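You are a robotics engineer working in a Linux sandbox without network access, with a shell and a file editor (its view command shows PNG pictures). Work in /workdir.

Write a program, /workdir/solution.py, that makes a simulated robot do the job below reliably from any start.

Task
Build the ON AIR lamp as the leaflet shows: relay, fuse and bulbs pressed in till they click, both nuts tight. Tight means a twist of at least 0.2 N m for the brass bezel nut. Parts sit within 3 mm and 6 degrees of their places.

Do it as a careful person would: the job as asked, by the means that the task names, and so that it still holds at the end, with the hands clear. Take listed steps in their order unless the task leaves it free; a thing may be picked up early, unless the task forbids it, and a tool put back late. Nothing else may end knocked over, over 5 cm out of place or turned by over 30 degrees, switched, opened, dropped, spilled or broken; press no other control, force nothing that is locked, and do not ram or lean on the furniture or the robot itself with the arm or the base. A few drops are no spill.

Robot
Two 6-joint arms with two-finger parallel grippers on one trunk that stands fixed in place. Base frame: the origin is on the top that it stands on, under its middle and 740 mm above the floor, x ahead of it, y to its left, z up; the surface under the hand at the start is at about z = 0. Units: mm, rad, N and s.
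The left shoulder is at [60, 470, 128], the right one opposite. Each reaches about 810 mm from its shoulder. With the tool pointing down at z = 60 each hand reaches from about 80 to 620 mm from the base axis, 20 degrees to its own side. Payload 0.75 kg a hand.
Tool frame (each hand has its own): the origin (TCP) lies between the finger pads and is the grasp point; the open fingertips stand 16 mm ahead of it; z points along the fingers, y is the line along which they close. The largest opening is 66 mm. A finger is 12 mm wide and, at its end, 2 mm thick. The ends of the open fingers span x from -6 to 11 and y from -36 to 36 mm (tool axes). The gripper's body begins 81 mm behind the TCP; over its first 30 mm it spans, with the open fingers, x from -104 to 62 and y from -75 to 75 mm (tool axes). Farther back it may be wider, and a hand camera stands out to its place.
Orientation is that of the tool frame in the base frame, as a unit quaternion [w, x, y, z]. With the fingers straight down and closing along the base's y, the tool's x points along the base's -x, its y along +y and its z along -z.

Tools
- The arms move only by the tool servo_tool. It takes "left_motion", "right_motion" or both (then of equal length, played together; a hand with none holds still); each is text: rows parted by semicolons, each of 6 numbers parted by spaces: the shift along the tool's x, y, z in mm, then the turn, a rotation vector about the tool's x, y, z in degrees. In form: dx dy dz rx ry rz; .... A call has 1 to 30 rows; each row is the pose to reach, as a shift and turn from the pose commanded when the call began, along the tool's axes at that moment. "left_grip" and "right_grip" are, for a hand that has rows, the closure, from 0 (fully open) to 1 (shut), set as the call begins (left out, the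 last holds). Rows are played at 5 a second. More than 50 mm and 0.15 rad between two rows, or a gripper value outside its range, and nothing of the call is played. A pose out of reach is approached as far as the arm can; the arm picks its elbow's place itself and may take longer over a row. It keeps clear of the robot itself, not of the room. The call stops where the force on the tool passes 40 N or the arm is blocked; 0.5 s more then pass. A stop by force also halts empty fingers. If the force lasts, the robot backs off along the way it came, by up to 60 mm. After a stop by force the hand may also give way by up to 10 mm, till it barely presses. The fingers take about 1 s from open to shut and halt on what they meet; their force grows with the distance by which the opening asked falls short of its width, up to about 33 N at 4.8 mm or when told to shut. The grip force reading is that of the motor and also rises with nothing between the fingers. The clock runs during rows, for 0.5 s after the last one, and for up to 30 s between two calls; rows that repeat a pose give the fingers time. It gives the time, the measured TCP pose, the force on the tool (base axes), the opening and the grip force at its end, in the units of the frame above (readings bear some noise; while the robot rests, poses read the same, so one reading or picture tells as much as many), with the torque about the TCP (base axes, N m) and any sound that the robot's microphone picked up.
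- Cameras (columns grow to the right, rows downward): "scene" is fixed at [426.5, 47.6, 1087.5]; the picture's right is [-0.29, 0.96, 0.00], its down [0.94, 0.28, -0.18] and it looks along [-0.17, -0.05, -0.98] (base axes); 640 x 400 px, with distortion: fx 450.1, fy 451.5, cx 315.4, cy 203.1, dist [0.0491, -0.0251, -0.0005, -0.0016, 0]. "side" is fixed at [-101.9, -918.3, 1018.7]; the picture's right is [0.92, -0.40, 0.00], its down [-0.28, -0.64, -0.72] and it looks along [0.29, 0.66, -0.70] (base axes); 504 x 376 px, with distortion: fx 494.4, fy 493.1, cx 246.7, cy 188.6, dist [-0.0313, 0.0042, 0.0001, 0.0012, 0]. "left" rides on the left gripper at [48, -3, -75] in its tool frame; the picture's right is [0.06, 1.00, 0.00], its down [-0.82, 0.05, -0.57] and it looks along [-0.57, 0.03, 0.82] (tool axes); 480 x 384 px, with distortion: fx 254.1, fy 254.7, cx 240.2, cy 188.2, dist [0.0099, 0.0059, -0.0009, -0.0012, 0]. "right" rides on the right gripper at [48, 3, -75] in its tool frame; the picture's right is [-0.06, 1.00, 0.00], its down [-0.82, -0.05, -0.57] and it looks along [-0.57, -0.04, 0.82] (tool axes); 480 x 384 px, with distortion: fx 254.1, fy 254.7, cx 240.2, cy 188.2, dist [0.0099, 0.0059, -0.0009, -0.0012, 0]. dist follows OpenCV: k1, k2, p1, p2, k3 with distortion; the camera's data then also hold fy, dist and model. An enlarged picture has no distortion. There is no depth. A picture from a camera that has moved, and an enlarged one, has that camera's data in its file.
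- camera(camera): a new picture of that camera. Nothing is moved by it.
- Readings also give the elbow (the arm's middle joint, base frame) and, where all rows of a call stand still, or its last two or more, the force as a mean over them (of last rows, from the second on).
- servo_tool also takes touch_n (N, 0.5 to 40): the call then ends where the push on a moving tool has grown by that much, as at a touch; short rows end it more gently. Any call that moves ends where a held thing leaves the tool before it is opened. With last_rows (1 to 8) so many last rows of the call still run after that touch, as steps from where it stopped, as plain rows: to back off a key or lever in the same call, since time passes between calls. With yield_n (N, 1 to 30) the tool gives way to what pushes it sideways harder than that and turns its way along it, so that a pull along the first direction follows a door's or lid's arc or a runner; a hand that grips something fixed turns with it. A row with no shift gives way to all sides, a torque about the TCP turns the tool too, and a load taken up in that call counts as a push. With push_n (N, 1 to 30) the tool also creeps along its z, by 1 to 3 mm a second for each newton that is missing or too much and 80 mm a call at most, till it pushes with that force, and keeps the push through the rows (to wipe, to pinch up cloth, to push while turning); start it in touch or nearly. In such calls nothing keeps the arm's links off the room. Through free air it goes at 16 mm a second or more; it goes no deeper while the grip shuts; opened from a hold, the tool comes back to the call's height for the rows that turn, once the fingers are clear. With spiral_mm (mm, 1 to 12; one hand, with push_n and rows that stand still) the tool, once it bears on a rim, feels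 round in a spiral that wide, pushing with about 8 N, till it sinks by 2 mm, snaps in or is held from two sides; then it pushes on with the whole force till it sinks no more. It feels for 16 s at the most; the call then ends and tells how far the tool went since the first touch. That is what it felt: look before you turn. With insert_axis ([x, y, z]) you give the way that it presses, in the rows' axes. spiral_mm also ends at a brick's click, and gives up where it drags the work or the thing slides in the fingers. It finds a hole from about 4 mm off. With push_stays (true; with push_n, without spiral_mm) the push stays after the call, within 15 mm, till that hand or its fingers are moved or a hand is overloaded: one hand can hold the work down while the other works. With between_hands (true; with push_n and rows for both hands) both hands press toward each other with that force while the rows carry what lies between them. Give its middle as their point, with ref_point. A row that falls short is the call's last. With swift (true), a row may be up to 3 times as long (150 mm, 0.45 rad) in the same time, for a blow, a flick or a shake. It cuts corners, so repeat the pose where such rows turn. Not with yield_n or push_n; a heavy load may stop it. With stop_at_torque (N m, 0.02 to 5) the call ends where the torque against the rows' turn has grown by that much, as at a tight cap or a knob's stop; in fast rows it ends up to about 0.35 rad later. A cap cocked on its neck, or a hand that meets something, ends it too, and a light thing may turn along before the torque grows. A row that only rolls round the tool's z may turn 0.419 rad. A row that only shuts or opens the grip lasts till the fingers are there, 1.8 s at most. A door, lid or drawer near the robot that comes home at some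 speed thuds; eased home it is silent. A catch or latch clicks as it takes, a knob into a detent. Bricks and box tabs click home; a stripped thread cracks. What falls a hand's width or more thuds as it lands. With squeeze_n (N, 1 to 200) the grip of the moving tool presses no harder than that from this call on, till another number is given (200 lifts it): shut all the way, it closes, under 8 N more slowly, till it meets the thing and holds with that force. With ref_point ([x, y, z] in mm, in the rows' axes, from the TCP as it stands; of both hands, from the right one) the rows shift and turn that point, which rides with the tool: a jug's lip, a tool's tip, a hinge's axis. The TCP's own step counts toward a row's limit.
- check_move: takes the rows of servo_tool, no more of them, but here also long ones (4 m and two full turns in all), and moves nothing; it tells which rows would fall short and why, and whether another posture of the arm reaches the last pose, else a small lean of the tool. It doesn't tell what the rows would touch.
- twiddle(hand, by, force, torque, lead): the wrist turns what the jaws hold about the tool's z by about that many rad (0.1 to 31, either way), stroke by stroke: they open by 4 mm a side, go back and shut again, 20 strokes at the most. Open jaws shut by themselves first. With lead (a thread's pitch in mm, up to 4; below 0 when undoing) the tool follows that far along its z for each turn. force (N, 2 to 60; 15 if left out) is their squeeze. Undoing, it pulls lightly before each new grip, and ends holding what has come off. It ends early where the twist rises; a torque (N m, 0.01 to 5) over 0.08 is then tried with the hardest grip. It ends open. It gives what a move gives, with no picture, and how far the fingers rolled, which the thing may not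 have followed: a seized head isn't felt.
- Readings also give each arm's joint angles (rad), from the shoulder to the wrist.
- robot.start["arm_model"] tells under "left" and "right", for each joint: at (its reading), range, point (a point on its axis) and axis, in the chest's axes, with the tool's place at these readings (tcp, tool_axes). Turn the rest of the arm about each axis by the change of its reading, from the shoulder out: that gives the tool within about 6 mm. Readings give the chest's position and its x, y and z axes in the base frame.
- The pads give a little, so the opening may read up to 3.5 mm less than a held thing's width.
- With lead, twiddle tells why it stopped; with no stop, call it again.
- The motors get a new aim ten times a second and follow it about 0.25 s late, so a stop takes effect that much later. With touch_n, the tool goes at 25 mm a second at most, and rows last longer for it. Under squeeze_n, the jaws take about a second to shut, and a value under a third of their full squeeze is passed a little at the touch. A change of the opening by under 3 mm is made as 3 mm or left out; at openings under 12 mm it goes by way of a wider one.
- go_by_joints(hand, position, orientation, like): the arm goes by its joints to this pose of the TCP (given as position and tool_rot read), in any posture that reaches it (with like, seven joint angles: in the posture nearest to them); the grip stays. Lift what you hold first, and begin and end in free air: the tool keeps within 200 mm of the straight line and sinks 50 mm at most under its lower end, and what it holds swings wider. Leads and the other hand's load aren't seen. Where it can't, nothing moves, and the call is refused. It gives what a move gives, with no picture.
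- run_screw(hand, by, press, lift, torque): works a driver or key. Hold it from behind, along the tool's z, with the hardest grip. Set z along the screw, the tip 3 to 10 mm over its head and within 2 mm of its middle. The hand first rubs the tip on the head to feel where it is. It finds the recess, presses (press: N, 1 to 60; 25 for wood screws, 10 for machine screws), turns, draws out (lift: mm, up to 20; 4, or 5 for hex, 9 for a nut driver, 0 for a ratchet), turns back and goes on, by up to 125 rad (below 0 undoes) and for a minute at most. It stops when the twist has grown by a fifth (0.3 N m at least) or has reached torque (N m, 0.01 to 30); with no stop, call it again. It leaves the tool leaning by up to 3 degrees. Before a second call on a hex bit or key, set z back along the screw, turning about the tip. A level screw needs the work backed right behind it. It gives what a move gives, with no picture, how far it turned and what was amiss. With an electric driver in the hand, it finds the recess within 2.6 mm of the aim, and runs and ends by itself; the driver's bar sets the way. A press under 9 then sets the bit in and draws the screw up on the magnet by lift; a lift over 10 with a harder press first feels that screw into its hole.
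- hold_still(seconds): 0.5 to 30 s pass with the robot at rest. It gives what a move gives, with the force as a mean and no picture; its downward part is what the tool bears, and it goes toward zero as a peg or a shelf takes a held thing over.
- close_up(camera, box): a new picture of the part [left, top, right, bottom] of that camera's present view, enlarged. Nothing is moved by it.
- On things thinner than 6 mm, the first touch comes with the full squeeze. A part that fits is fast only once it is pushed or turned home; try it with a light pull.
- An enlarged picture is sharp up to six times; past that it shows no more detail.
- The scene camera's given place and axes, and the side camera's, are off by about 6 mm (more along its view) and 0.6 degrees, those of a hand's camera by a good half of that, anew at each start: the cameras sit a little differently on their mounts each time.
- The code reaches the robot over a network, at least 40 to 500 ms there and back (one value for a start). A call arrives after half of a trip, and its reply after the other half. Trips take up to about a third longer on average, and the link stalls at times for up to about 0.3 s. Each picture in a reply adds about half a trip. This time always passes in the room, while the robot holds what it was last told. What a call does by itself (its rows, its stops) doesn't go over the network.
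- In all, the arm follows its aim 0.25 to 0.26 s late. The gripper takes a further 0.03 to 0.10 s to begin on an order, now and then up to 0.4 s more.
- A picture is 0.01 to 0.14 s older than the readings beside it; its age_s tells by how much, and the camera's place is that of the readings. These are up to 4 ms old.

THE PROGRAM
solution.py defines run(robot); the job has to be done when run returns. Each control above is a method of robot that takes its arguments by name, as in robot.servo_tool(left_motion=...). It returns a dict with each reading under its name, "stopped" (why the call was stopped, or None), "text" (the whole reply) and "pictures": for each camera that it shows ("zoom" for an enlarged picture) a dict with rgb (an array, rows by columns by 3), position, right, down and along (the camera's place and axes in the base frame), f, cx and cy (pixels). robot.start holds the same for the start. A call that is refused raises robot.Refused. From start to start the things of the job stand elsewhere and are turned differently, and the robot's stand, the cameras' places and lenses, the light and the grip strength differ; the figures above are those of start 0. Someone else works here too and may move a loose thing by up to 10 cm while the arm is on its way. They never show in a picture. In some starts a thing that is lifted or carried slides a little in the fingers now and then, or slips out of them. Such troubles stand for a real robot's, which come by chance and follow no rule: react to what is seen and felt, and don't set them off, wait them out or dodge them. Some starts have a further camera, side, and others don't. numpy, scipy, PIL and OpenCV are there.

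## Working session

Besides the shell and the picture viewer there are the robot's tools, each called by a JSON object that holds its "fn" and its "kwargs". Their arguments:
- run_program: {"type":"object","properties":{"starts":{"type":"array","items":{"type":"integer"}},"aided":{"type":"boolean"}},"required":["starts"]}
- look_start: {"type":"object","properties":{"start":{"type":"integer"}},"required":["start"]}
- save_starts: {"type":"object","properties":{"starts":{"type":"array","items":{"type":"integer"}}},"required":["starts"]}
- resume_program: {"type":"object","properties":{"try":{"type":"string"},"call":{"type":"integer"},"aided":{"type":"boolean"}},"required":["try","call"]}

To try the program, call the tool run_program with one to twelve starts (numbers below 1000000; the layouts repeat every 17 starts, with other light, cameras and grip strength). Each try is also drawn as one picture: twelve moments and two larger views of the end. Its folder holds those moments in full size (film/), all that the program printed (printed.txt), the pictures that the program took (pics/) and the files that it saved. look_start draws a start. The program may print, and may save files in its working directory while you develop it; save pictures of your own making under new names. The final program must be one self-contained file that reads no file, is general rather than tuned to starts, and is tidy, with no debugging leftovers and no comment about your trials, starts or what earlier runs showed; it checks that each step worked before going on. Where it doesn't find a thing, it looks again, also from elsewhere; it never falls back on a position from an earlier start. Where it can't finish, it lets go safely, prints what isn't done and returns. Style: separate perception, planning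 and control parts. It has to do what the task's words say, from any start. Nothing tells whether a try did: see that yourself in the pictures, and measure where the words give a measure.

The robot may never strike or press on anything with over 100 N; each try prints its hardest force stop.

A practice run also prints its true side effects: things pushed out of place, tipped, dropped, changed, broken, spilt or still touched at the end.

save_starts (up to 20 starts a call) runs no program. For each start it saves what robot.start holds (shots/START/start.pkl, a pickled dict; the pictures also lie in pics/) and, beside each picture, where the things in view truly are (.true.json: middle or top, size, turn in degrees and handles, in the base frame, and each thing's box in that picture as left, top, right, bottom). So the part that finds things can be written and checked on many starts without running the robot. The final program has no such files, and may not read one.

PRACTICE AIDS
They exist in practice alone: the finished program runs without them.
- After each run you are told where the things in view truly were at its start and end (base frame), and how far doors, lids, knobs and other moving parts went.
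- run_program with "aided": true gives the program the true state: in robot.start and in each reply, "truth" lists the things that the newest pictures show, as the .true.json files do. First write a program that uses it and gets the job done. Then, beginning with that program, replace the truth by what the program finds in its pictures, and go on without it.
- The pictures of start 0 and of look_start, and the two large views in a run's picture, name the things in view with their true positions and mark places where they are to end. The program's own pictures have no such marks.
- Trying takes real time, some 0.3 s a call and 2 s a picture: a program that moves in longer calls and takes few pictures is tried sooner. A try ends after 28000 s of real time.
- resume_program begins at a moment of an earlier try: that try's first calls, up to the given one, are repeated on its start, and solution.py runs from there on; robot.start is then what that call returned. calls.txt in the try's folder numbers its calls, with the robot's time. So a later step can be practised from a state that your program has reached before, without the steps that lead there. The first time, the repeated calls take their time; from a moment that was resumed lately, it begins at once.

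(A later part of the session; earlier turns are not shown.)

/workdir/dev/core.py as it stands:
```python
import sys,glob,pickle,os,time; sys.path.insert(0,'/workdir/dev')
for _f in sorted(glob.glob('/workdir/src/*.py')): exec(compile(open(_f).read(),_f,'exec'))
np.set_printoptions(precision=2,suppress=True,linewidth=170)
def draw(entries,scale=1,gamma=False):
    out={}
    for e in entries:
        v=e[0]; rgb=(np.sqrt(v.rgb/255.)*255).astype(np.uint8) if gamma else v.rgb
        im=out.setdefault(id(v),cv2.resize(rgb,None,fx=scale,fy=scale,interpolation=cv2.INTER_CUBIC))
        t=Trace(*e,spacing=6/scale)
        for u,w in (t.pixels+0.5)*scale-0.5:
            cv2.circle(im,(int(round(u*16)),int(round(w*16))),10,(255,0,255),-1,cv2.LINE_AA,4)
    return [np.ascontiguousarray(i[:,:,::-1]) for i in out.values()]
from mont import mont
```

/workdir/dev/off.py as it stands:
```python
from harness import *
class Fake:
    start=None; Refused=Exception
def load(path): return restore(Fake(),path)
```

View /tmp/m.png

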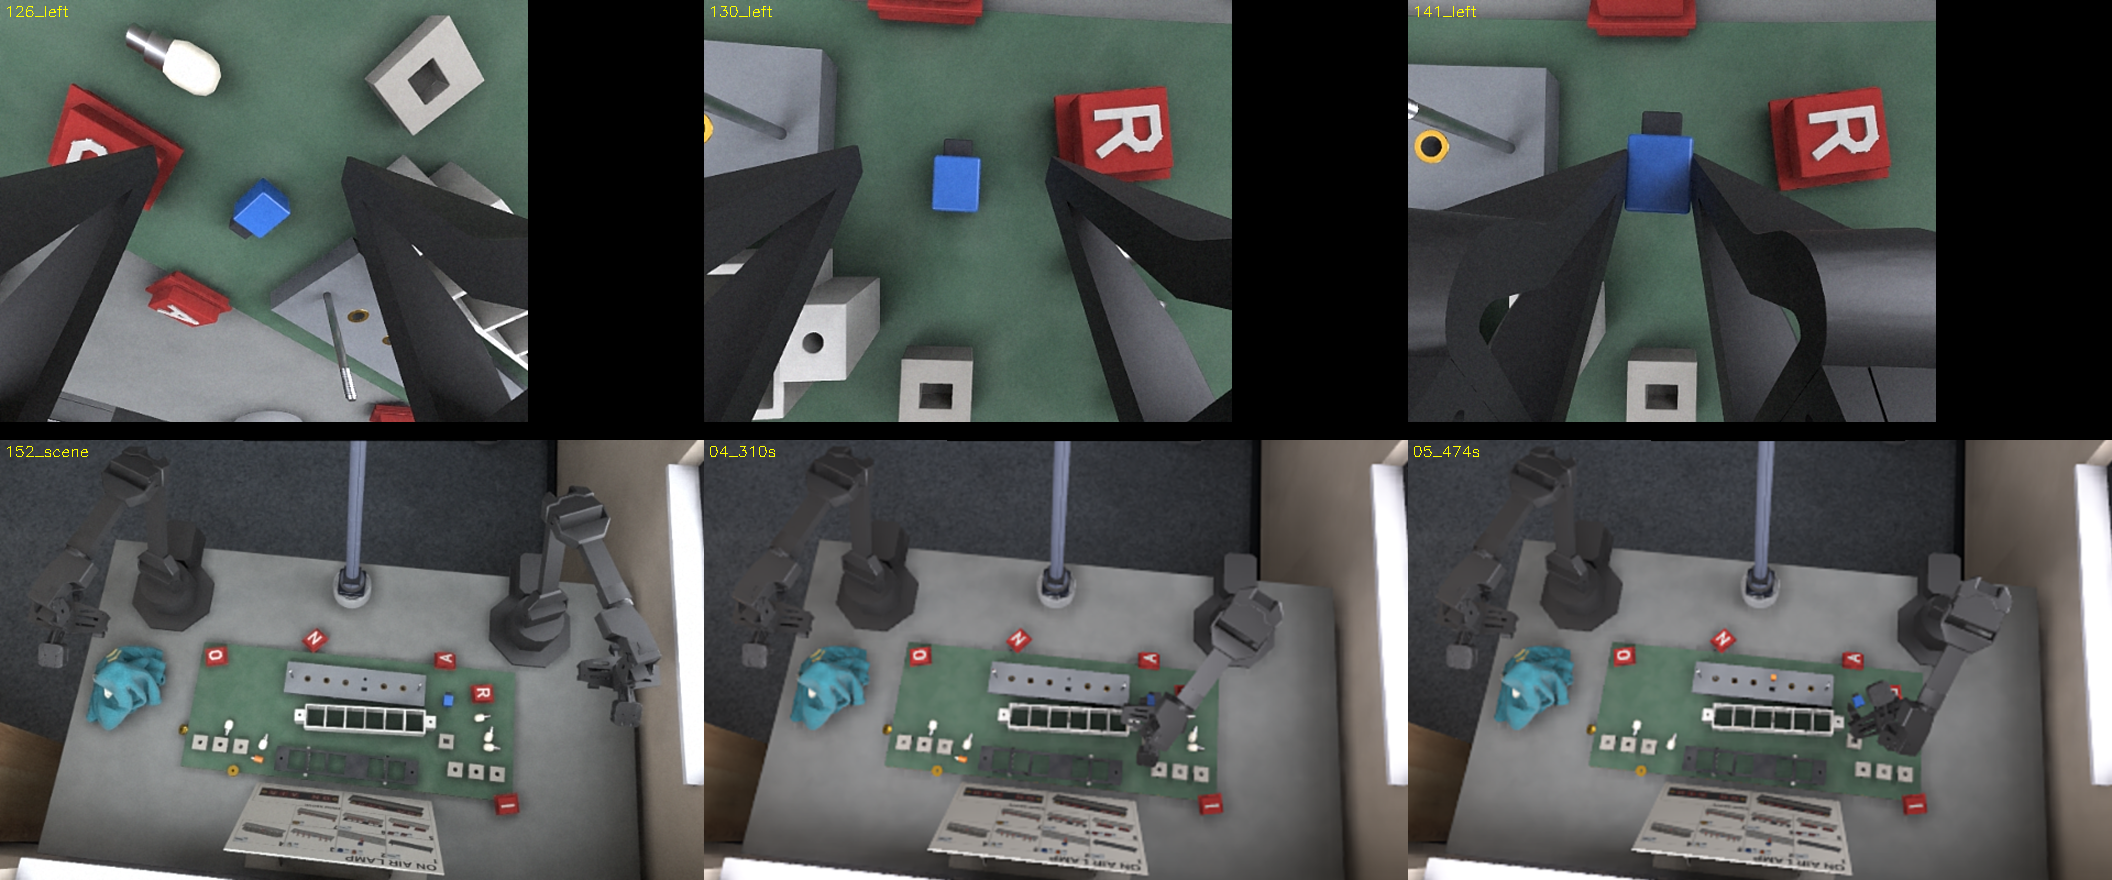

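```bash
cd /workdir; ls src dev; pgrep -af virt.py; cat /tmp/virt1.txt | tail -60 | cut -c1-200; wc -l src/*.py
```

```text
dev:
__pycache__
ba1.py
ba2.py
build.py
cal1.py
core.py
det1.py
det2.py
det3.py
dims.pkl
dl.py
drop1.py
drop2.py
drop3.py
drop4.py
drop5.py
drop6.py
drop7.py
ed.py
exp.py
hand1.pkl
hand1.py
harness.py
holdstat.py
items_bulb.pkl
items_lens.pkl
job1.py
jumps.py
kin1.py
layouts.pkl
lensfit.py
lint.py
mont.py
off.py
ped.py
pl.py
plan1.py
plot.py
rect.py
selfc.py
selfc2.py
selfc3.py
show.sh
sum.sh
surveys.pkl
sv.py
sweep_ped.py
synth.py
t1.py
t2.py
t208.py
t208b.py
t209.py
t3.py
t50.py
virt.py

src:
a_geom.py
b_vision.py
c_kit.py
d_find.py
e_arm.py
f_motion.py
g_plan.py
h_bench.py
i_skills.py
j_job.py
z_dev.py
1014 040_start1058/ 85s 2 stopovers the bulb cannot be taken where it lies.x8 | Not done: bulb, grid, lens A, lens N, lens I, lens O, lens R, bezel, nut, nut.x1
1015 040_start1029/ 42s 3 stopovers 
1016 033_start36/ck 49s 3 stopovers 
1017 051_start227/c 55s 3 stopovers 
1018 046_start2020/ 44s 4 stopovers 
1019 034_start54/ck 34s 1 stopovers 
1020 046_start2018/ 52s 2 stopovers 
1021 032_start5/ck0 63s 3 stopovers the nut cannot be taken where it lies.x8 | Not done: nut.x1
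1022 046_start2019/ 49s 4 stopovers 
1023 033_start42/ck 59s 3 stopovers the nut cannot be taken where it lies.x7 | Not done: nut.x1
1024 040_start1029/ 62s 4 stopovers the nut cannot be taken where it lies.x8 | Not done: nut.x1
1025 044_start102/c 103s 1 stopovers the relay cannot be taken where it lies.x7 | Not done: relay.x1
1026 040_start1061/ 30s 1 stopovers 
1027 040_start1061/ 35s 3 stopovers 
1028 040_start1041/ 106s 2 stopovers the bulb cannot be taken where it lies.x8 | Not done: bulb, grid, lens A, lens N, lens I, lens O, lens R, bezel, nut, nut.x1
1029 040_start1026/ 42s 3 stopovers 
1030 034_start57/ck 41s 3 stopovers 
1031 046_start2020/ 40s 1 stopovers 
1032 034_start62/ck 59s 4 stopovers 
1033 040_start1058/ 77s 4 stopovers 
1034 040_start1058/ 87s 2 stopovers the bulb cannot be taken where it lies.x8 | Not done: bulb, grid, lens A, lens N, lens I, lens O, lens R, bezel, nut, nut.x1
1035 033_start34/ck 54s 4 stopovers 
1036 034_start57/ck 74s 12 stopovers the relay could not be laid out for its last leg.x2
1037 033_start52/ck 43s 1 stopovers 
1038 034_start65/ck 60s 3 stopovers the nut cannot be taken where it lies.x1
1039 034_start84/ck 62s 5 stopovers 
1040 033_start50/ck 46s 0 stopovers the bulb cannot be taken where it lies.x8 | Not done: bulb, grid, lens A, lens N, lens I, lens O, lens R, bezel, nut, nut.x1
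1041 046_start2019/ 56s 3 stopovers 
1042 046_start2006/ 43s 2 stopovers 
1043 040_start54/ck 45s 1 stopovers 
1044 033_start46/ck 85s 3 stopovers 
1045 040_start70/ck 44s 3 stopovers 
1046 030_start10/ck 60s 3 stopovers 
1047 032_start15/ck 39s 2 stopovers 
1048 044_start102/c 40s 1 stopovers 
1049 049_start208/c 45s 2 stopovers 
1050 034_start54/ck 44s 1 stopovers 
1051 030_start7/ck0 69s 3 stopovers 
1052 033_start47/ck 33s 1 stopovers 
1053 033_start47/ck 61s 3 stopovers 
1054 033_start47/ck 50s 3 stopovers 
1055 034_start65/ck 49s 3 stopovers 
1056 040_start1084/ 54s 2 stopovers 
1057 046_start2017/ 33s 2 stopovers 
1058 051_start227/c 54s 2 stopovers 
1059 034_start65/ck 39s 5 stopovers 
1060 030_start7/ck0 28s 1 stopovers 
1061 051_start225/c 49s 2 stopovers 
1062 046_start2017/ 40s 3 stopovers 
1063 034_start61/ck 48s 2 stopovers 
1064 046_start2012/ 65s 5 stopovers 
1065 046_start2022/ 54s 3 stopovers 
1066 051_start220/c 45s 2 stopovers 
1067 030_start13/ck 53s 2 stopovers 
1068 030_start3/ck0 47s 2 stopovers 
1069 040_start1016/ 46s 1 stopovers 
1070 032_start12/ck 67s 2 stopovers 
1071 040_start70/ck 49s 3 stopovers 
1072 046_start2008/ 61s 3 stopovers 
1073 034_start62/ck 42s 4 stopovers 
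   202 src/a_geom.py
   198 src/b_vision.py
   173 src/c_kit.py
   477 src/d_find.py
   149 src/e_arm.py
   273 src/f_motion.py
   434 src/g_plan.py
   320 src/h_bench.py
   444 src/i_skills.py
   107 src/j_job.py
    37 src/z_dev.py
  2814 total
```

```bash
cd /workdir; pkill -f virt.py; python dev/build.py; python dev/lint.py; wc -l solution.py; cp solution.py /tmp/sol_053.py; rm -rf /tmp/src_053; cp -r src /tmp/src_053; cat dev/virt.py; cat src/g_plan.py
```

```text
2726 lines
unused top []
attrs never read set()
2726 solution.py
"""whole-job planning with perfect sight and motion, on shuffled layouts"""
from off import *
import core, io, types, traceback
G=core.__dict__
for n in ('dev_note','dev_fit','dev_checkpoint','dev_things','dev_look'): G[n]=lambda *a,**k:None
LOG=[]; SETTLES.append((0,0))
G['dev_plan']=lambda part,leg: LOG.append(f"{part}:{leg[0].arm.name[0]}{leg[0].hold.lean}{'' if leg[2] else '>'}")
FIT=types.SimpleNamespace(count=100,support=1.0)
G['fit_thing']=lambda t,*a,**k:(t.at(t.T.copy()),FIT)
G['judge']=lambda *a:1.0
G['measure_loose']=lambda p,*a:(p.at(p.T.copy()),1.0)
G['measure_held']=lambda p,*a:(p,1.0)
G['measure_seated']=lambda p,*a:(p,1.0)
G['measure_frame']=lambda p,*a:(p,FIT)
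def call(s,tool,**k): return {'stopped':None,'text':''}
def play(s,arm,aims,grip=None,**o):
    aims=list(aims); arm.aim=aims[-1]
    if grip is not None: arm.width=max(grip,s.block if grip==0 else 0)
def follow(s,arm,path,free=True,**o):
    if o.get('grip') is not None: arm.width=o['grip']
    arm.q=arm.aim=np.array(path[-1])
    assert (arm.q>arm.chain.limits[:,0]-0.01).all() and (arm.q<arm.chain.limits[:,1]+0.01).all(),('limit',np.degrees(arm.q).round())
def settle(s,arm,goal,*a,**k): arm.q=arm.aim=arm.joints(goal); return 0.0
Rig.call=call; Rig.play=play; Rig.follow=follow; Rig.settle=settle; Rig.resume=lambda s,a:None; Rig.block=0
Bench.look=lambda s,arm,grasp=None,learn=True: types.SimpleNamespace(T=arm.calibration.camera(arm.q),screens=[])
Bench.watch_things=lambda *a,**k:None
Bench.survey=lambda s:[s.park(a) for a in s.rig.arms]
Bench.search=lambda s,seat:None
_take=Worker.take
def take(s,part,tk,put,views):
    s.rig.block=tk.hold.width
    try: _take(s,part,tk,put,views)
    finally: s.rig.block=0
Worker.take=take
def drive(s,tool,seat):
    s.dip(tool,seat.entry,3.5); s.rig.glide(s.arm,tool); s.rig.clicked.add(seat); return True
Worker.drive=drive
def lower(s,tool,seat):
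    s.dip(tool,seat.entry,3.5); s.rig.glide(s.arm,along(UP,THREAD if seat.kind is NUT else 0,tool))
Worker.lower=lower
_secure=Worker.secure
def secure(s,part,seat):
    if seat.kind in PINS+(LENS,) and R.random()<0.3:
        s.stand_over(part, apply(part.T, (0, 0, part.kind.height)), (2.5, 0, FINGERTIP), 0); s.rise()
    _secure(s,part,seat)
Worker.secure=secure
def screw(s,nut,seat):
    level=s.bench.place_of(seat)[2,3]
    tool=s.stand_over(nut, np.r_[nut.T[:2, 3], level + NUT_TIPS], (0, 0, FINGERTIP), NUT_OPENING)
    s.rig.glide(s.arm,tool); s.arm.q=s.arm.q.copy(); s.arm.q[5]=R.uniform(-2.8,2.8); s.rise()
Worker.screw=screw
def settle_on_edge(part,T,mid):
    """tilts a part off the mat's nearest edge until its far side meets the table"""
    out=np.asarray(mid[:2])-MAT_CENTRE; k=int(np.argmax(np.abs(out)-MAT_HALF)); d=np.eye(3)[k]*np.sign(out[k]); best=None
    for tilt in np.arange(0,32,1.0):
        P=shift(*mid)@turn(*np.cross(UP,d)*tilt)@shift(*-mid)@T; P=shift(z=-14)@P
        pts=apply(P,DENSE(part.kind)); over=(np.abs(pts[:,:2]-MAT_CENTRE)<MAT_HALF).all(1)
        P=shift(z=(np.where(over,MAT_TOP,0)-pts[:,2]).max()+0.05)@P
        z=apply(P,(0,0,part.kind.middle))[2]
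        if best is None or z<best[0]-0.02: best=(z,P)
    return best[1]
@functools.lru_cache(None)
def DENSE(kind):
    c=kind.shape.cloud; r=np.random.default_rng(0); out=[c]
    for k in kind.shape.corners:
        i,j=r.integers(len(k),size=(2,400)); t=r.random((400,1)); out.append(k[i]*t+k[j]*(1-t))
    return np.vstack(out)
def shuffle(b,part):
    others=[t for t in b.things if t is not part]; room=Room([(t.shape,t.T) for t in others]+[(LEAFLET,np.eye(4))]+[(h,np.eye(4)) for h in b.heaps])
    for _ in range(200):
        a=R.uniform(0,2*np.pi); d=R.uniform(20,100); mid=part.middle+d*np.array([np.cos(a),np.sin(a),0])
        if not(-130<mid[0]<290 and abs(mid[1])<470): continue
        rest,h,_=part.kind.rests[0] if R.random()<0.75 else part.kind.rests[R.integers(len(part.kind.rests))]
        yaw=R.uniform(0,360) if part.kind in PARTS else heading(part.T[:3,0])+R.uniform(-8,8)
        T=shift(mid[0],mid[1],ground(mid)+h+0.05)@turn(z=yaw)@rest@shift(z=-part.kind.middle)
        if part.kind in PARTS and GROUND.clearance(part.shape,T,2)<-0.6: T=settle_on_edge(part,T,apply(T,(0,0,part.kind.middle)))
        if GROUND.clearance(part.shape,T,2)>-0.9 and room.clearance(part.shape,shift(z=0.3)@T,3)>GAP and all(np.linalg.norm((mid-a.shoulder)[:2])>145 for a in b.rig.arms):
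            part.T=T; LOG.append(f"~{part}{mid[:2].round()}"); return
GAP=float(os.environ.get('GAP',1))
BASES=[sorted(glob.glob(d+'/ck*.pkl'))[0][len('/workdir/runs/'):] for d in sorted(glob.glob('/workdir/runs/0[3-9]*')) if glob.glob(d+'/ck00[6-8]*.pkl')]
def one(seed,verbose=False):
    global R; R=np.random.default_rng(seed); LOG.clear()
    for _ in range(99):
        base=BASES[R.integers(len(BASES))]
        try: job=load(base)
        except Exception: continue
        b=job.bench
        if len(b.things)==18 and not any(t.seat for t in b.things): break
    for t in b.things[4:]:
        if R.random()<0.6: shuffle(b,t)
    if R.random()<0.25: shuffle(b,b.things[2+R.integers(2)])
    for a in job.rig.arms: a.aim=a.q
    out=io.StringIO(); t0=time.time()
    fill=job.fill
    def f(seat,step):
        if R.random()<0.1: b.move_lamp(shift(*R.normal((-2,0),3))@turn(z=R.normal(0,0.7)))
        fill(seat,step)
    job.fill=f
    with contextlib.redirect_stdout(sys.stdout if verbose else out):
        try: job.run()
        except Exception: print('Setback: CRASH',traceback.format_exc()[-600:])
    lines=[l for l in out.getvalue().split('\n') if l.startswith(('Setback','While','Not done'))]
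    short=[f"{l[9:] if l[0]=='S' else l}x{len(list(g))}" for l,g in itertools.groupby(lines)]
    print(seed,base[:14],'%.0fs'%(time.time()-t0),sum('>' in l for l in LOG),'stopovers',' | '.join(short),flush=True)
    return job
if __name__=='__main__':
    for s in range(int(sys.argv[1]),int(sys.argv[2])): one(s)


# ======================================================================================
# Planning, part 1: the hand, the room around it, and ways through that room.
# ======================================================================================

WIDEST, FINGERTIP, PAD_MIDDLE = 66.0, 16.3, 2.0
DOWN = turn(y=180)
# Sections of a finger: z, from x to x, thickness.
FINGER = ((FINGERTIP, -3, 8, 2.8), (0, -6, 12.5, 8.7), (-16, -8, 18, 13.3), (-46, -12, 28, 22), (-82, -15, 28, 22))
PALM = (Shape().block((-18, 30), (-76, 76), (-108, -79)).block((25, 64), (-26, 26), (-112, -69))
        .block((-124, -30), (-26, 26), (-146, -96)).block((-38, 38), (-42, 42), (-235, -108)))


@functools.lru_cache(None)
def fingers(opening, grown=0.0):
    """Both fingers at an opening, as a kind of thing in the tool frame."""
    shape = Shape()
    for side in (1, -1):
        shape.solid([(x, side * (opening / 2 + y), z + grown) for z, x0, x1, thickness in FINGER
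                     for x in (x0 - grown, x1 + grown) for y in (-grown, thickness + grown)])
    return Kind("fingers", shape, 1, 0.0)


@functools.lru_cache(None)
def mitten(opening, end=FINGERTIP):
    """The fingers, as far as this z, together with the room between them."""
    corners = np.vstack(fingers(opening).shape.corners)
    return Shape().solid(corners[corners[:, 2] <= end])


class Room:
    """Obstacles, given as (shape, pose) pairs."""

    def __init__(self, placed):
        self.planes, bounds = [], []
        for shape, T in placed:
            for corners, planes in zip(shape.corners, shape.planes):
                normals = planes[:, :3] @ T[:3, :3].T
                self.planes.append((normals.T, planes[:, 3] - normals @ T[:3, 3]))
                bounds.append([apply(T, corners).min(0), apply(T, corners).max(0)])
        self.low, self.high = np.array(bounds).transpose(1, 0, 2)
        self.points = np.vstack([apply(T, shape.cloud) for shape, T in placed])

    def clearance(self, shape, T, enough=10.0):
        """The least distance between a shape at this pose and the obstacles, if it is under enough."""
        points, least = apply(T, shape.cloud), enough
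        low, high = points.min(0) - enough, points.max(0) + enough
        close = np.flatnonzero(((self.low < high) & (self.high > low)).all(1))
        for k in close:
            inside = points[((points > self.low[k] - enough) & (points < self.high[k] + enough)).all(1)]
            if len(inside):
                least = min(least, (inside @ self.planes[k][0] + self.planes[k][1]).max(1).min())
        if len(close) and least > 0:
            inside = self.points[((self.points > low) & (self.points < high)).all(1)]
            if len(inside):
                least = min(least, shape.clearance(apply(inverse(T), inside)).min())
        return least


GROUND = Room([(FLOOR, np.eye(4))])


def posture(arm, T):
    """The joint angles for a tool pose and a cost for how awkward they are; infinite if out of reach."""
    q = arm.calibration.joints(T)
    if q is None or (np.abs(q - arm.chain.limits.mean(1)) > np.diff(arm.chain.limits)[:, 0] / 2 - 0.07).any():
        return None, np.inf
    stretch = np.linalg.norm(T[:3, 3] - arm.chain.lengths[2] * T[:3, 2] - arm.shoulder)
    roll, bend, twist = np.degrees(np.abs(q[3:]))
    if stretch > 588 or bend < 14 or roll > 140:
        return None, np.inf
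    return q, (max(stretch - 500, 0) / 90) ** 2 + (max(35 - bend, 0) / 25) ** 2 + 0.3 * (roll / 90) ** 2 \
        + 0.2 * (twist / 170) ** 4


class Space:
    """Where the hands may go among these things and heaps of cloth."""

    def __init__(self, arms, things, heaps):
        self.arms, self.things, self.heaps = arms, things, heaps
        self.cloth = [Room([(heap, np.eye(4))]) for heap in heaps]
        robot = Shape().lathe([(60, 0), (60, 900)], arms[0].calibration.base[:2, 3], sides=12)
        for arm in arms:
            robot.lathe([(108, 0), (108, 210)], arm.shoulder[:2], sides=16)
        self.room = Room([(thing.shape, thing.T) for thing in things] + [(LEAFLET, np.eye(4)), (robot, np.eye(4))])

    def hand_cost(self, T, opening):
        """A cost for the nearness of the palm and the fingers' roots to things, and for brushing cloth."""
        roots = self.room.clearance(mitten(round(opening), -16), T, 7)
        palm = min(self.room.clearance(PALM, T, 16), GROUND.clearance(PALM, T, 16))
        brush = sum(12 - room.clearance(shape, T, 12) for room in self.cloth
                    for shape in (PALM, fingers(round(opening)).shape))
        return np.inf if palm < 5 or roots < 1.5 else (16 - palm) / 25 + (7 - roots) / 8 + brush / 14

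    def clearance(self, T, jaws, enough, held=None):
        """How far the palm, these jaws and a part held in the tool frame keep off everything, if under enough."""
        bodies = [(jaws, T), (PALM, T)] + ([(held.shape, T @ held.T)] if held else [])
        rooms = [GROUND, self.room] + self.cloth
        return min(room.clearance(shape, at, enough) for shape, at in bodies for room in rooms)

    def free(self, T, jaws, margin, held=None):
        return self.clearance(T, jaws, max(margin, 0.0), held) >= margin

    def raised(self, arm, T, height):
        """Joint angles with the tool that much higher, and drawn in or out as far as its reach needs."""
        inward = unit((arm.shoulder - T[:3, 3]) * (1, 1, 0))
        for pull in (0, 15, 30, -30, 60, -60, 100):
            q, _ = posture(arm, shift(*(height * UP + pull * inward)) @ T)
            if q is not None:
                return [q]
        return []

    def way(self, arm, q, held=None):
        """Joint angles through which the arm gets to q without touching anything, or None."""
        start, goal, jaws = arm.tool, arm.calibration.tool(q), mitten(round(arm.width))
        least = [self.clearance(T, jaws, 14, held) - 1.5 for T in (start, goal)]

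        def clear(stops, wanted):
            def margin(T):
                return min(wanted, *(max(m, 0.25 * np.linalg.norm((T - end)[:3, 3]) + min(m, 0))
                                     for m, end in zip(least, (start, goal))))
            return all(self.free(T, jaws, margin(T), held)
                       for a, b in zip(stops, stops[1:]) for T in poses_between(arm, a, b))
        lifts = [[self.raised(arm, T, max(z - T[2, 3], 0)) for T in (start, goal)] for z in (110, 150, 200, 260)]
        for wanted in (12.0, 6.0, 2.0) if least[1] > -2 else ():
            for way in [[]] + [up + down for up, down in lifts]:
                if clear([arm.q] + way + [q], wanted):
                    return way + [q]
            roots = [[[end]] + [[end] + lift[k] for lift in lifts[:2] if lift[k] and clear([end] + lift[k], wanted)]
                     for k, end in enumerate((arm.q, q))]
            way = detour(arm, roots, functools.partial(clear, wanted=wanted))
            if way:
                return way[1:]
        return None

    def way_to_view(self, arm, target, distance, cost_of_view):
        """The way to joint angles at which the hand's camera looks at a point, or None.

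        cost_of_view takes the camera's pose and the joint angles.
        """
        seat, options = arm.calibration.seat(), []
        for yaw, lean, farther in itertools.product(range(0, 360, 20), (-35, -15, 0, 15), (0, 50)):
            camera = turn(z=yaw) @ turn(y=180 + lean) @ pose(rotation=seat[:3, :3])
            camera[:3, 3] = target - (distance + farther) * camera[:3, 2]
            q, cost = posture(arm, camera @ inverse(seat))
            if q is not None:
                line = target - np.outer((20, 40, 60, 80), camera[:3, 2])
                veiled = sum(np.maximum(15 - heap.clearance(line), 0).sum() for heap in self.heaps)
                options.append((cost + cost_of_view(camera, q) + veiled / 12 + farther / 20, q, camera))
        rim = ring(8, 0, sides=4) + target
        screens = [(thing.shape, inverse(thing.T)) for thing in self.things if not near([thing], target, 1)]
        stops = (q for _, q, camera in sorted(options, key=lambda option: option[0])
                 if not any(shape.hides(apply(T, camera[:3, 3]), apply(T, rim)).sum() > 2 for shape, T in screens)
                 and self.free(camera @ inverse(seat), mitten(WIDEST), 12))
        return next(filter(None, (self.way(arm, q) for q in itertools.islice(stops, 5))), None)


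def view_cost(arm, earlier, slant, leeway):
    """A cost for camera poses: near this slant, well apart from earlier views, and not far for the arm."""
    def cost(camera, q):
        apart = min([angle_between(camera[:3, 2], view.T[:3, 2]) for view in earlier] + [50])
        return (50 - apart) / 10 + ((angle_between(camera[:3, 2], -UP) - slant) / leeway) ** 2 \
            + 0.15 * np.abs(q - arm.q).sum()
    return cost


def sweep(a, b):
    """About how far the hand sweeps as the joints turn from a to b."""
    return np.abs(b - a) @ (500, 500, 400, 200, 200, 120)


def poses_between(arm, a, b):
    """Tool poses, about a finger's width apart, as the joints turn evenly from a to b."""
    count = int(sweep(a, b) / 30) + 1
    return (arm.calibration.tool(a + (b - a) * k / count) for k in range(1, count + 1))


def detour(arm, trees, clear):
    """Grows two trees of clear paths toward postures drawn in the open until they meet; gives that path, or None."""
    random, (a, b) = np.random.default_rng(0), (tree[-1][-1] for tree in trees)
    for spread in np.linspace(0.4, 1.6, 150):
        T = arm.calibration.tool(a + random.random() * (b - a) + spread * random.normal(
            (0, -0.15, -0.1, 0, 0.15, 0), (0.3, 0.2, 0.25, 0.4, 0.3, 0.6)))
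        q, cost = posture(arm, T)
        if cost < 1.5 and 110 < T[2, 3] < 330 and T[2, 2] < -0.35:
            paths = [min(tree, key=lambda path: sweep(path[-1], q)) + [q] for tree in trees]
            grown = [clear(path[-2:]) for path in paths]
            if all(grown):
                return paths[0] + paths[1][-2::-1]
            for tree, path in itertools.compress(zip(trees, paths), grown):
                tree.append(path)
    return None


# ======================================================================================
# Planning, part 2: how to hold a part, and in which legs to bring it to its place.
# ======================================================================================

class Hold:
    """A way to hold a part: the tool's pose in the part's frame, and the width between the pads."""

    def __init__(self, G, width, lean, cost):
        self.G, self.width, self.lean, self.cost = G, width, lean, cost


def side_holds(width, spins, half, low, high, floor, heights, leans, centre=0.0, toll=0.0):
    """Holds on two opposite faces, or lines, that span +- half across the part and low to high along it.

    The fingertips stay above floor. Each inner list is one hold at ever smaller depths in the fingers.
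    """
    face = np.array(list(itertools.product(np.linspace(-1, 1, 13) * min(half, 12), [0], np.linspace(low, high, 21))))
    tips = [(x, 0, FINGERTIP) for x in FINGER[0][1:3]]
    for spin, height, lean, flip in itertools.product(spins, heights, leans, (0, 180)):
        depths, middle = [], PAD_MIDDLE if lean or half else 0.0
        for depth in (0, 4, 7, 9, 10.5, 12, 13.5, 15):
            G = shift(z=height) @ turn(y=180 + lean) @ turn(z=flip) @ shift(-middle, 0, -depth)
            x, _, z = apply(inverse(G), face).T
            touch = np.c_[x, z][(z < FINGERTIP - 0.5) & (z > -8) & (np.abs(x - PAD_MIDDLE) < 5 + 0.2 * (FINGERTIP - z))]
            spread = np.sqrt(touch.var(0).sum()) if len(touch) > 3 else 0.0
            if apply(G, tips)[:, 2].min() >= floor and spread > 1.2:
                cost = toll + 2.5 / spread + 0.02 * depth
                depths.append(Hold(shift(y=centre) @ turn(z=spin) @ G, width, lean, cost))
        yield sorted(depths, key=lambda hold: hold.cost)


def rescue_holds(length, *plugs):
    """Holds on the two ends, or across the plug, of a part that lies too close to something for any other."""
    for spin, side in itertools.product((0, 90), (90, -90)):
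        yield [Hold(shift(z=length / 2) @ turn(z=spin) @ turn(x=side) @ shift(-PAD_MIDDLE, 0, -depth), length, 180, 2.5)
               for depth in (9, 10.5, 12, 13.5)]
    for (spin, width), flip in itertools.product(zip((90, 0), plugs), (0, 180)):
        G = shift(z=-0.5) @ turn(z=spin) @ turn(y=270) @ turn(z=flip)
        yield [Hold(G @ shift(-PAD_MIDDLE, 0, -depth), width, 180, 3.0) for depth in (10.5, 12, 13.5)]


PIN_LEANS = (0, 20, 35, 45, 55, 65, 90, 115, 140)
HOLDS = {BULB: [*side_holds(18.1, [0], 0, 21, 31, 10, (24, 26.5, 29), PIN_LEANS), *rescue_holds(38.7, 9.2)],
         FUSE: [*side_holds(14.1, [0], 0, 9.5, 27.5, 10.5, (17, 20, 23), PIN_LEANS), *rescue_holds(28.8, 8.5)],
         RELAY: [*side_holds(21.6, [0], 8, 9.5, 34.5, 11, (22, 26), PIN_LEANS),
                 *side_holds(16.6, [90], 10.5, 9.5, 34.5, 11, (22, 26), PIN_LEANS), *rescue_holds(34.8, 9.4, 13.8)],
         NUT: [*side_holds(25.2, [0], 0, 4.5, 12.5, 2.4, (8.5,), (0, 20, 35, 50)),
               *side_holds(25.2, [0], 0, 4.5, 12.5, -9, (8.5,), (70, 90, 130, 150))],
         LENS: [*side_holds(41.6, [90, 270], 18, 10, 20.5, 10.6, (16,), (0, 12, 25)),
                *side_holds(37.2, [0, 180], 20, 10, 20.5, 10.6, (16,), (0, 12, 25)),
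                *side_holds(41.6, [90, 270], 18, 10, 20.5, 10.6, (18,), (37, 50), toll=1.0),
                *side_holds(37.2, [0, 180], 20, 10, 20.5, 10.6, (18,), (37, 50), toll=1.0)],
         GRID: [*side_holds(58, [90, 270], 146, 0, 40, 12, (30,), (0, 12, 25))],
         BEZEL: [*side_holds(58, [90, 270], 172, 0, 8, 0.5, (4.5,), (0, 12, 25), centre=4.0),
                 *side_holds(55.2, [0, 180], 20, 0, 8, 0.5, (4.5,), (0, 12, 25), centre=24.0)]}
STEEPEST = {NUT: 50, LENS: 25}  # The greatest lean of a hold with which a part is put into its seat.


def seen_end_on(kind, hold):
    """Whether the hand's camera looks so nearly along a held part that a swing in the fingers would hardly show."""
    return kind in PINS and angle_between(hold.G[2, :3], unit(np.array([46, 0, -83]))) < (12 if kind is BULB else 20)


def alike(part, T):
    """The poses in which a part looks just as it does at T."""
    if not part.kind.period:
        level = np.cross(UP, T[:3, 2])
        T = frame(T[:3, 3], T[:3, 2], level if np.linalg.norm(level) > 0.1 else (0, 1, 0))
    period = 360.0 if part.letter in ("A", "R") else part.kind.period or 15.0
    return [T @ SPINS[int(spin)] for spin in np.arange(0, 360, period)]


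def nearest_alike(part, T, other):
    """Of the poses in which a part looks as it does at T, the one that is turned most like another pose."""
    return min(alike(part, T), key=lambda option: np.abs(option - other)[:3, :3].sum())


SPINS = {spin: turn(z=spin) for spin in range(0, 360, 15)}


class Stance:
    """An arm with a hold on a part that is at a pose."""

    def __init__(self, arm, hold, T, gap, cost):
        self.arm, self.hold, self.T, self.gap, self.cost = arm, hold, T, gap, cost

    @property
    def tool(self):
        return self.T @ self.hold.G

    @property
    def manner(self):
        return self.arm.name, self.hold.width, round(self.hold.lean / 25)

    @property
    def opening(self):
        return min(self.hold.width + 2 * self.gap, WIDEST)


class Planner(Space):
    """Plans for one part among the other things."""

    def __init__(self, arms, things, heaps, part):
        super().__init__(arms, [thing for thing in things if thing is not part], heaps)
        self.part = part

    def stance(self, arm, hold, poses, gaps):
        """The best stance with this hold on the part at one of these poses, or None."""
        options, closed = [], fingers(round(hold.width)).shape
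        for T in poses:
            tool = T @ hold.G
            tilt, slope = np.degrees([np.arccos(np.clip(-tool[2, 2], -1, 1)), np.arcsin(min(abs(tool[2, 1]), 1))])
            if tilt < 68 and slope < 33 and GROUND.clearance(closed, tool, 2) > 0.7:
                options.append((posture(arm, tool)[1] + 0.5 * (tilt / 62) ** 4 + (slope / 18) ** 2, T, tool))
        best, bound = None, np.inf
        for cost, T, tool in sorted(options, key=lambda option: option[0]):
            if not cost < bound or self.room.clearance(closed, tool, 1) < 0.3:
                continue
            for gap, toll in [(gap, toll) for gap, toll in gaps if cost + toll < bound]:
                shape = fingers(round(min(hold.width + 2 * gap, WIDEST))).shape
                clearance = min(self.room.clearance(shape, shift(*lift * way_out(tool)) @ tool, 3) for lift in (0, 8))
                if clearance > min(0.3 * gap, 1.5) and GROUND.clearance(shape, tool, 2) > 0.5:
                    total = cost + toll + 0.1 * (3 - clearance) + self.hand_cost(tool, hold.width + 2 * gap)
                    if total < bound and posture(arm, shift(z=26) @ tool)[0] is not None:
                        best, bound = Stance(arm, hold, T, gap, total), total
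                    if total < np.inf:
                        break
        return best

    def take(self, arm, hold, T):
        return self.stance(arm, hold, alike(self.part, T), ((7, 0.0), (4, 0.15), (2.5, 0.7), (1.5, 2.0)))

    def put(self, arm, hold, T):
        return self.stance(arm, hold, alike(self.part, T), ((7, 0.0), (4, 0.1), (2.5, 0.3)))

    def upright(self, point, tip, opening, at_work):
        """An arm, the one at work if that will do, and its pose straight down with a tip of the tool at a point."""
        options = []
        for arm, yaw in itertools.product(self.arms, range(0, 360, 15)):
            tool = shift(*point) @ turn(z=yaw) @ DOWN @ shift(*-np.asarray(tip))
            q, cost = posture(arm, tool)
            if q is not None and self.free(tool, fingers(opening).shape, 1.0):
                options.append((cost + 0.7 * (arm is not at_work) + 0.1 * abs(q[5] - arm.q[5]), arm, tool))
        return min(options, key=lambda option: option[0])[1:] if options else None

    def takes(self, T):
        """For each kind of hold, the best stance in which the part can be taken at T; the best first."""
        found, arms = [], [arm for arm in self.arms if np.linalg.norm(T[:3, 3] - arm.shoulder) < 760]
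        for arm, depths in itertools.product(arms, HOLDS[self.part.kind]):
            stances = filter(None, (self.take(arm, hold, T) for hold in depths))
            best = next(stances, None)
            if best:
                others = itertools.islice(stances, 2 if best.gap < 7 else 0)
                found.append(min([best, *others], key=lambda take: take.cost + take.hold.cost))
                found[-1].cost += 0.7 * self.part.tried.count(found[-1].manner)
        return sorted(found, key=lambda take: take.cost + take.hold.cost)

    def leg(self, takes, put, bound=np.inf):
        """The best (cost, take, put) under a bound; put(take) gives the stance at the goal."""
        best = (bound, None, None)
        for take in takes:
            if take.cost + take.hold.cost >= best[0]:
                break
            end = put(take)
            if end and take.cost + take.hold.cost + end.cost < best[0]:
                best = (take.cost + take.hold.cost + end.cost, take, end)
        return best

    def stopovers(self, first, goal, shunned=()):
        """For the handiest free spots well off the shunned points, the poses in which an arm may lay the part down."""
        part, spots, plot, yaws = self.part, [], self.part.shape, [0]
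        if part.kind in PARTS:
            radius = np.linalg.norm(part.shape.cloud - (0, 0, part.kind.middle), axis=1).max()
            plot, yaws = Shape().lathe([(radius, 1), (radius, 20)], sides=8), range(0, 360, 30)

        def strain(arm, point, easy=430):
            reach = np.linalg.norm((point - arm.shoulder)[:2])
            return (max(reach - easy, 0) / 100) ** 2 + (max(220 - reach, 0) / 50) ** 2
        for x, y in itertools.product((-125, -30, 20, 75, 110, 145), range(-360, 361, 30)):
            spot = np.array([x, y, ground((x, y))])
            if all(room.clearance(plot, shift(*spot) @ shift(z=0.5), 14) >= 14 for room in [self.room] + self.cloth) \
                    and all(plot.clearance(np.array([point - spot]))[0] > 60 for point in shunned):
                onward = min(strain(arm, spot) + strain(arm, goal[:3, 3], 520) for arm in self.arms)
                spots.append((strain(first, spot) + onward + np.linalg.norm(spot - part.middle) / 1000
                              + 0.5 * (spot[2] == 0), tuple(spot)))
        tilt = angle_between(part.T[:3, 2], UP)
        rests = [rest for rest in part.kind.rests if tilt - 105 < angle_between(rest[0][:3, 2], UP) < 100]
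        drop = 4.0 if tilt > 135 else 0.0  # The fingers reach past a part that was taken on its head.
        for _, spot in sorted(spots)[:6]:
            yield [shift(*spot) @ shift(z=height + drop) @ turn(z=yaw) @ rest @ shift(z=-part.kind.middle)
                   for rest, height, odds in rests if odds == rests[0][2]
                   for yaw in yaws if part.kind.period or not yaw or abs(rest[2, 2]) < 0.5]

    def aside(self, shunned):
        """A leg, as (take, put), that lays the part down well off these points; or None."""
        takes = self.takes(self.part.T)[:12]
        for poses in self.stopovers(takes[0].arm, self.part.T, shunned) if takes else ():
            legs = [self.leg(takes, lambda take: self.put(take.arm, take.hold, T)) for T in poses]
            _, take, put = min(legs, key=lambda leg: leg[0])
            if take:
                return take, put
        return None

    def plan(self, goal):
        """The next leg toward the goal as (take, put, whether that is the goal), or None."""
        ends = {}

        def put(take):
            key = (take.arm, take.hold)
            if key not in ends:
                fits = take.hold.lean <= STEEPEST.get(self.part.kind, 70)
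                ends[key] = self.put(take.arm, take.hold, goal) if fits else None
                if ends[key] and seen_end_on(self.part.kind, take.hold):
                    ends[key].cost += 1.0
            return ends[key]
        takes = self.takes(self.part.T)
        cost, take, end = self.leg(takes, put)
        best, fallback = (cost, take, end, True), None
        for poses in self.stopovers(takes[0].arm, goal) if takes and cost > 5 else ():
            for T in poses:
                first = self.leg(takes[:12], lambda take: self.put(take.arm, take.hold, T), best[0] - 2)
                if first[1]:
                    fallback = fallback or first
                    second = self.leg(self.takes(T), put, best[0] - first[0] - 1)
                    if second[1]:
                        best = (first[0] + second[0] + 1, first[1], first[2], False)
                    if best[0] < 6:
                        break
            if not best[3]:
                break
        if not best[1] and fallback:
            best = fallback + (False,)
        self.cost = best[0]  # DEV
        return best[1:] if best[1] else None


def way_out(tool):
    """The direction nearest to straight up in which the open fingers slide off a part."""
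    return unit(UP - tool[2, 1] * tool[:3, 1])
```

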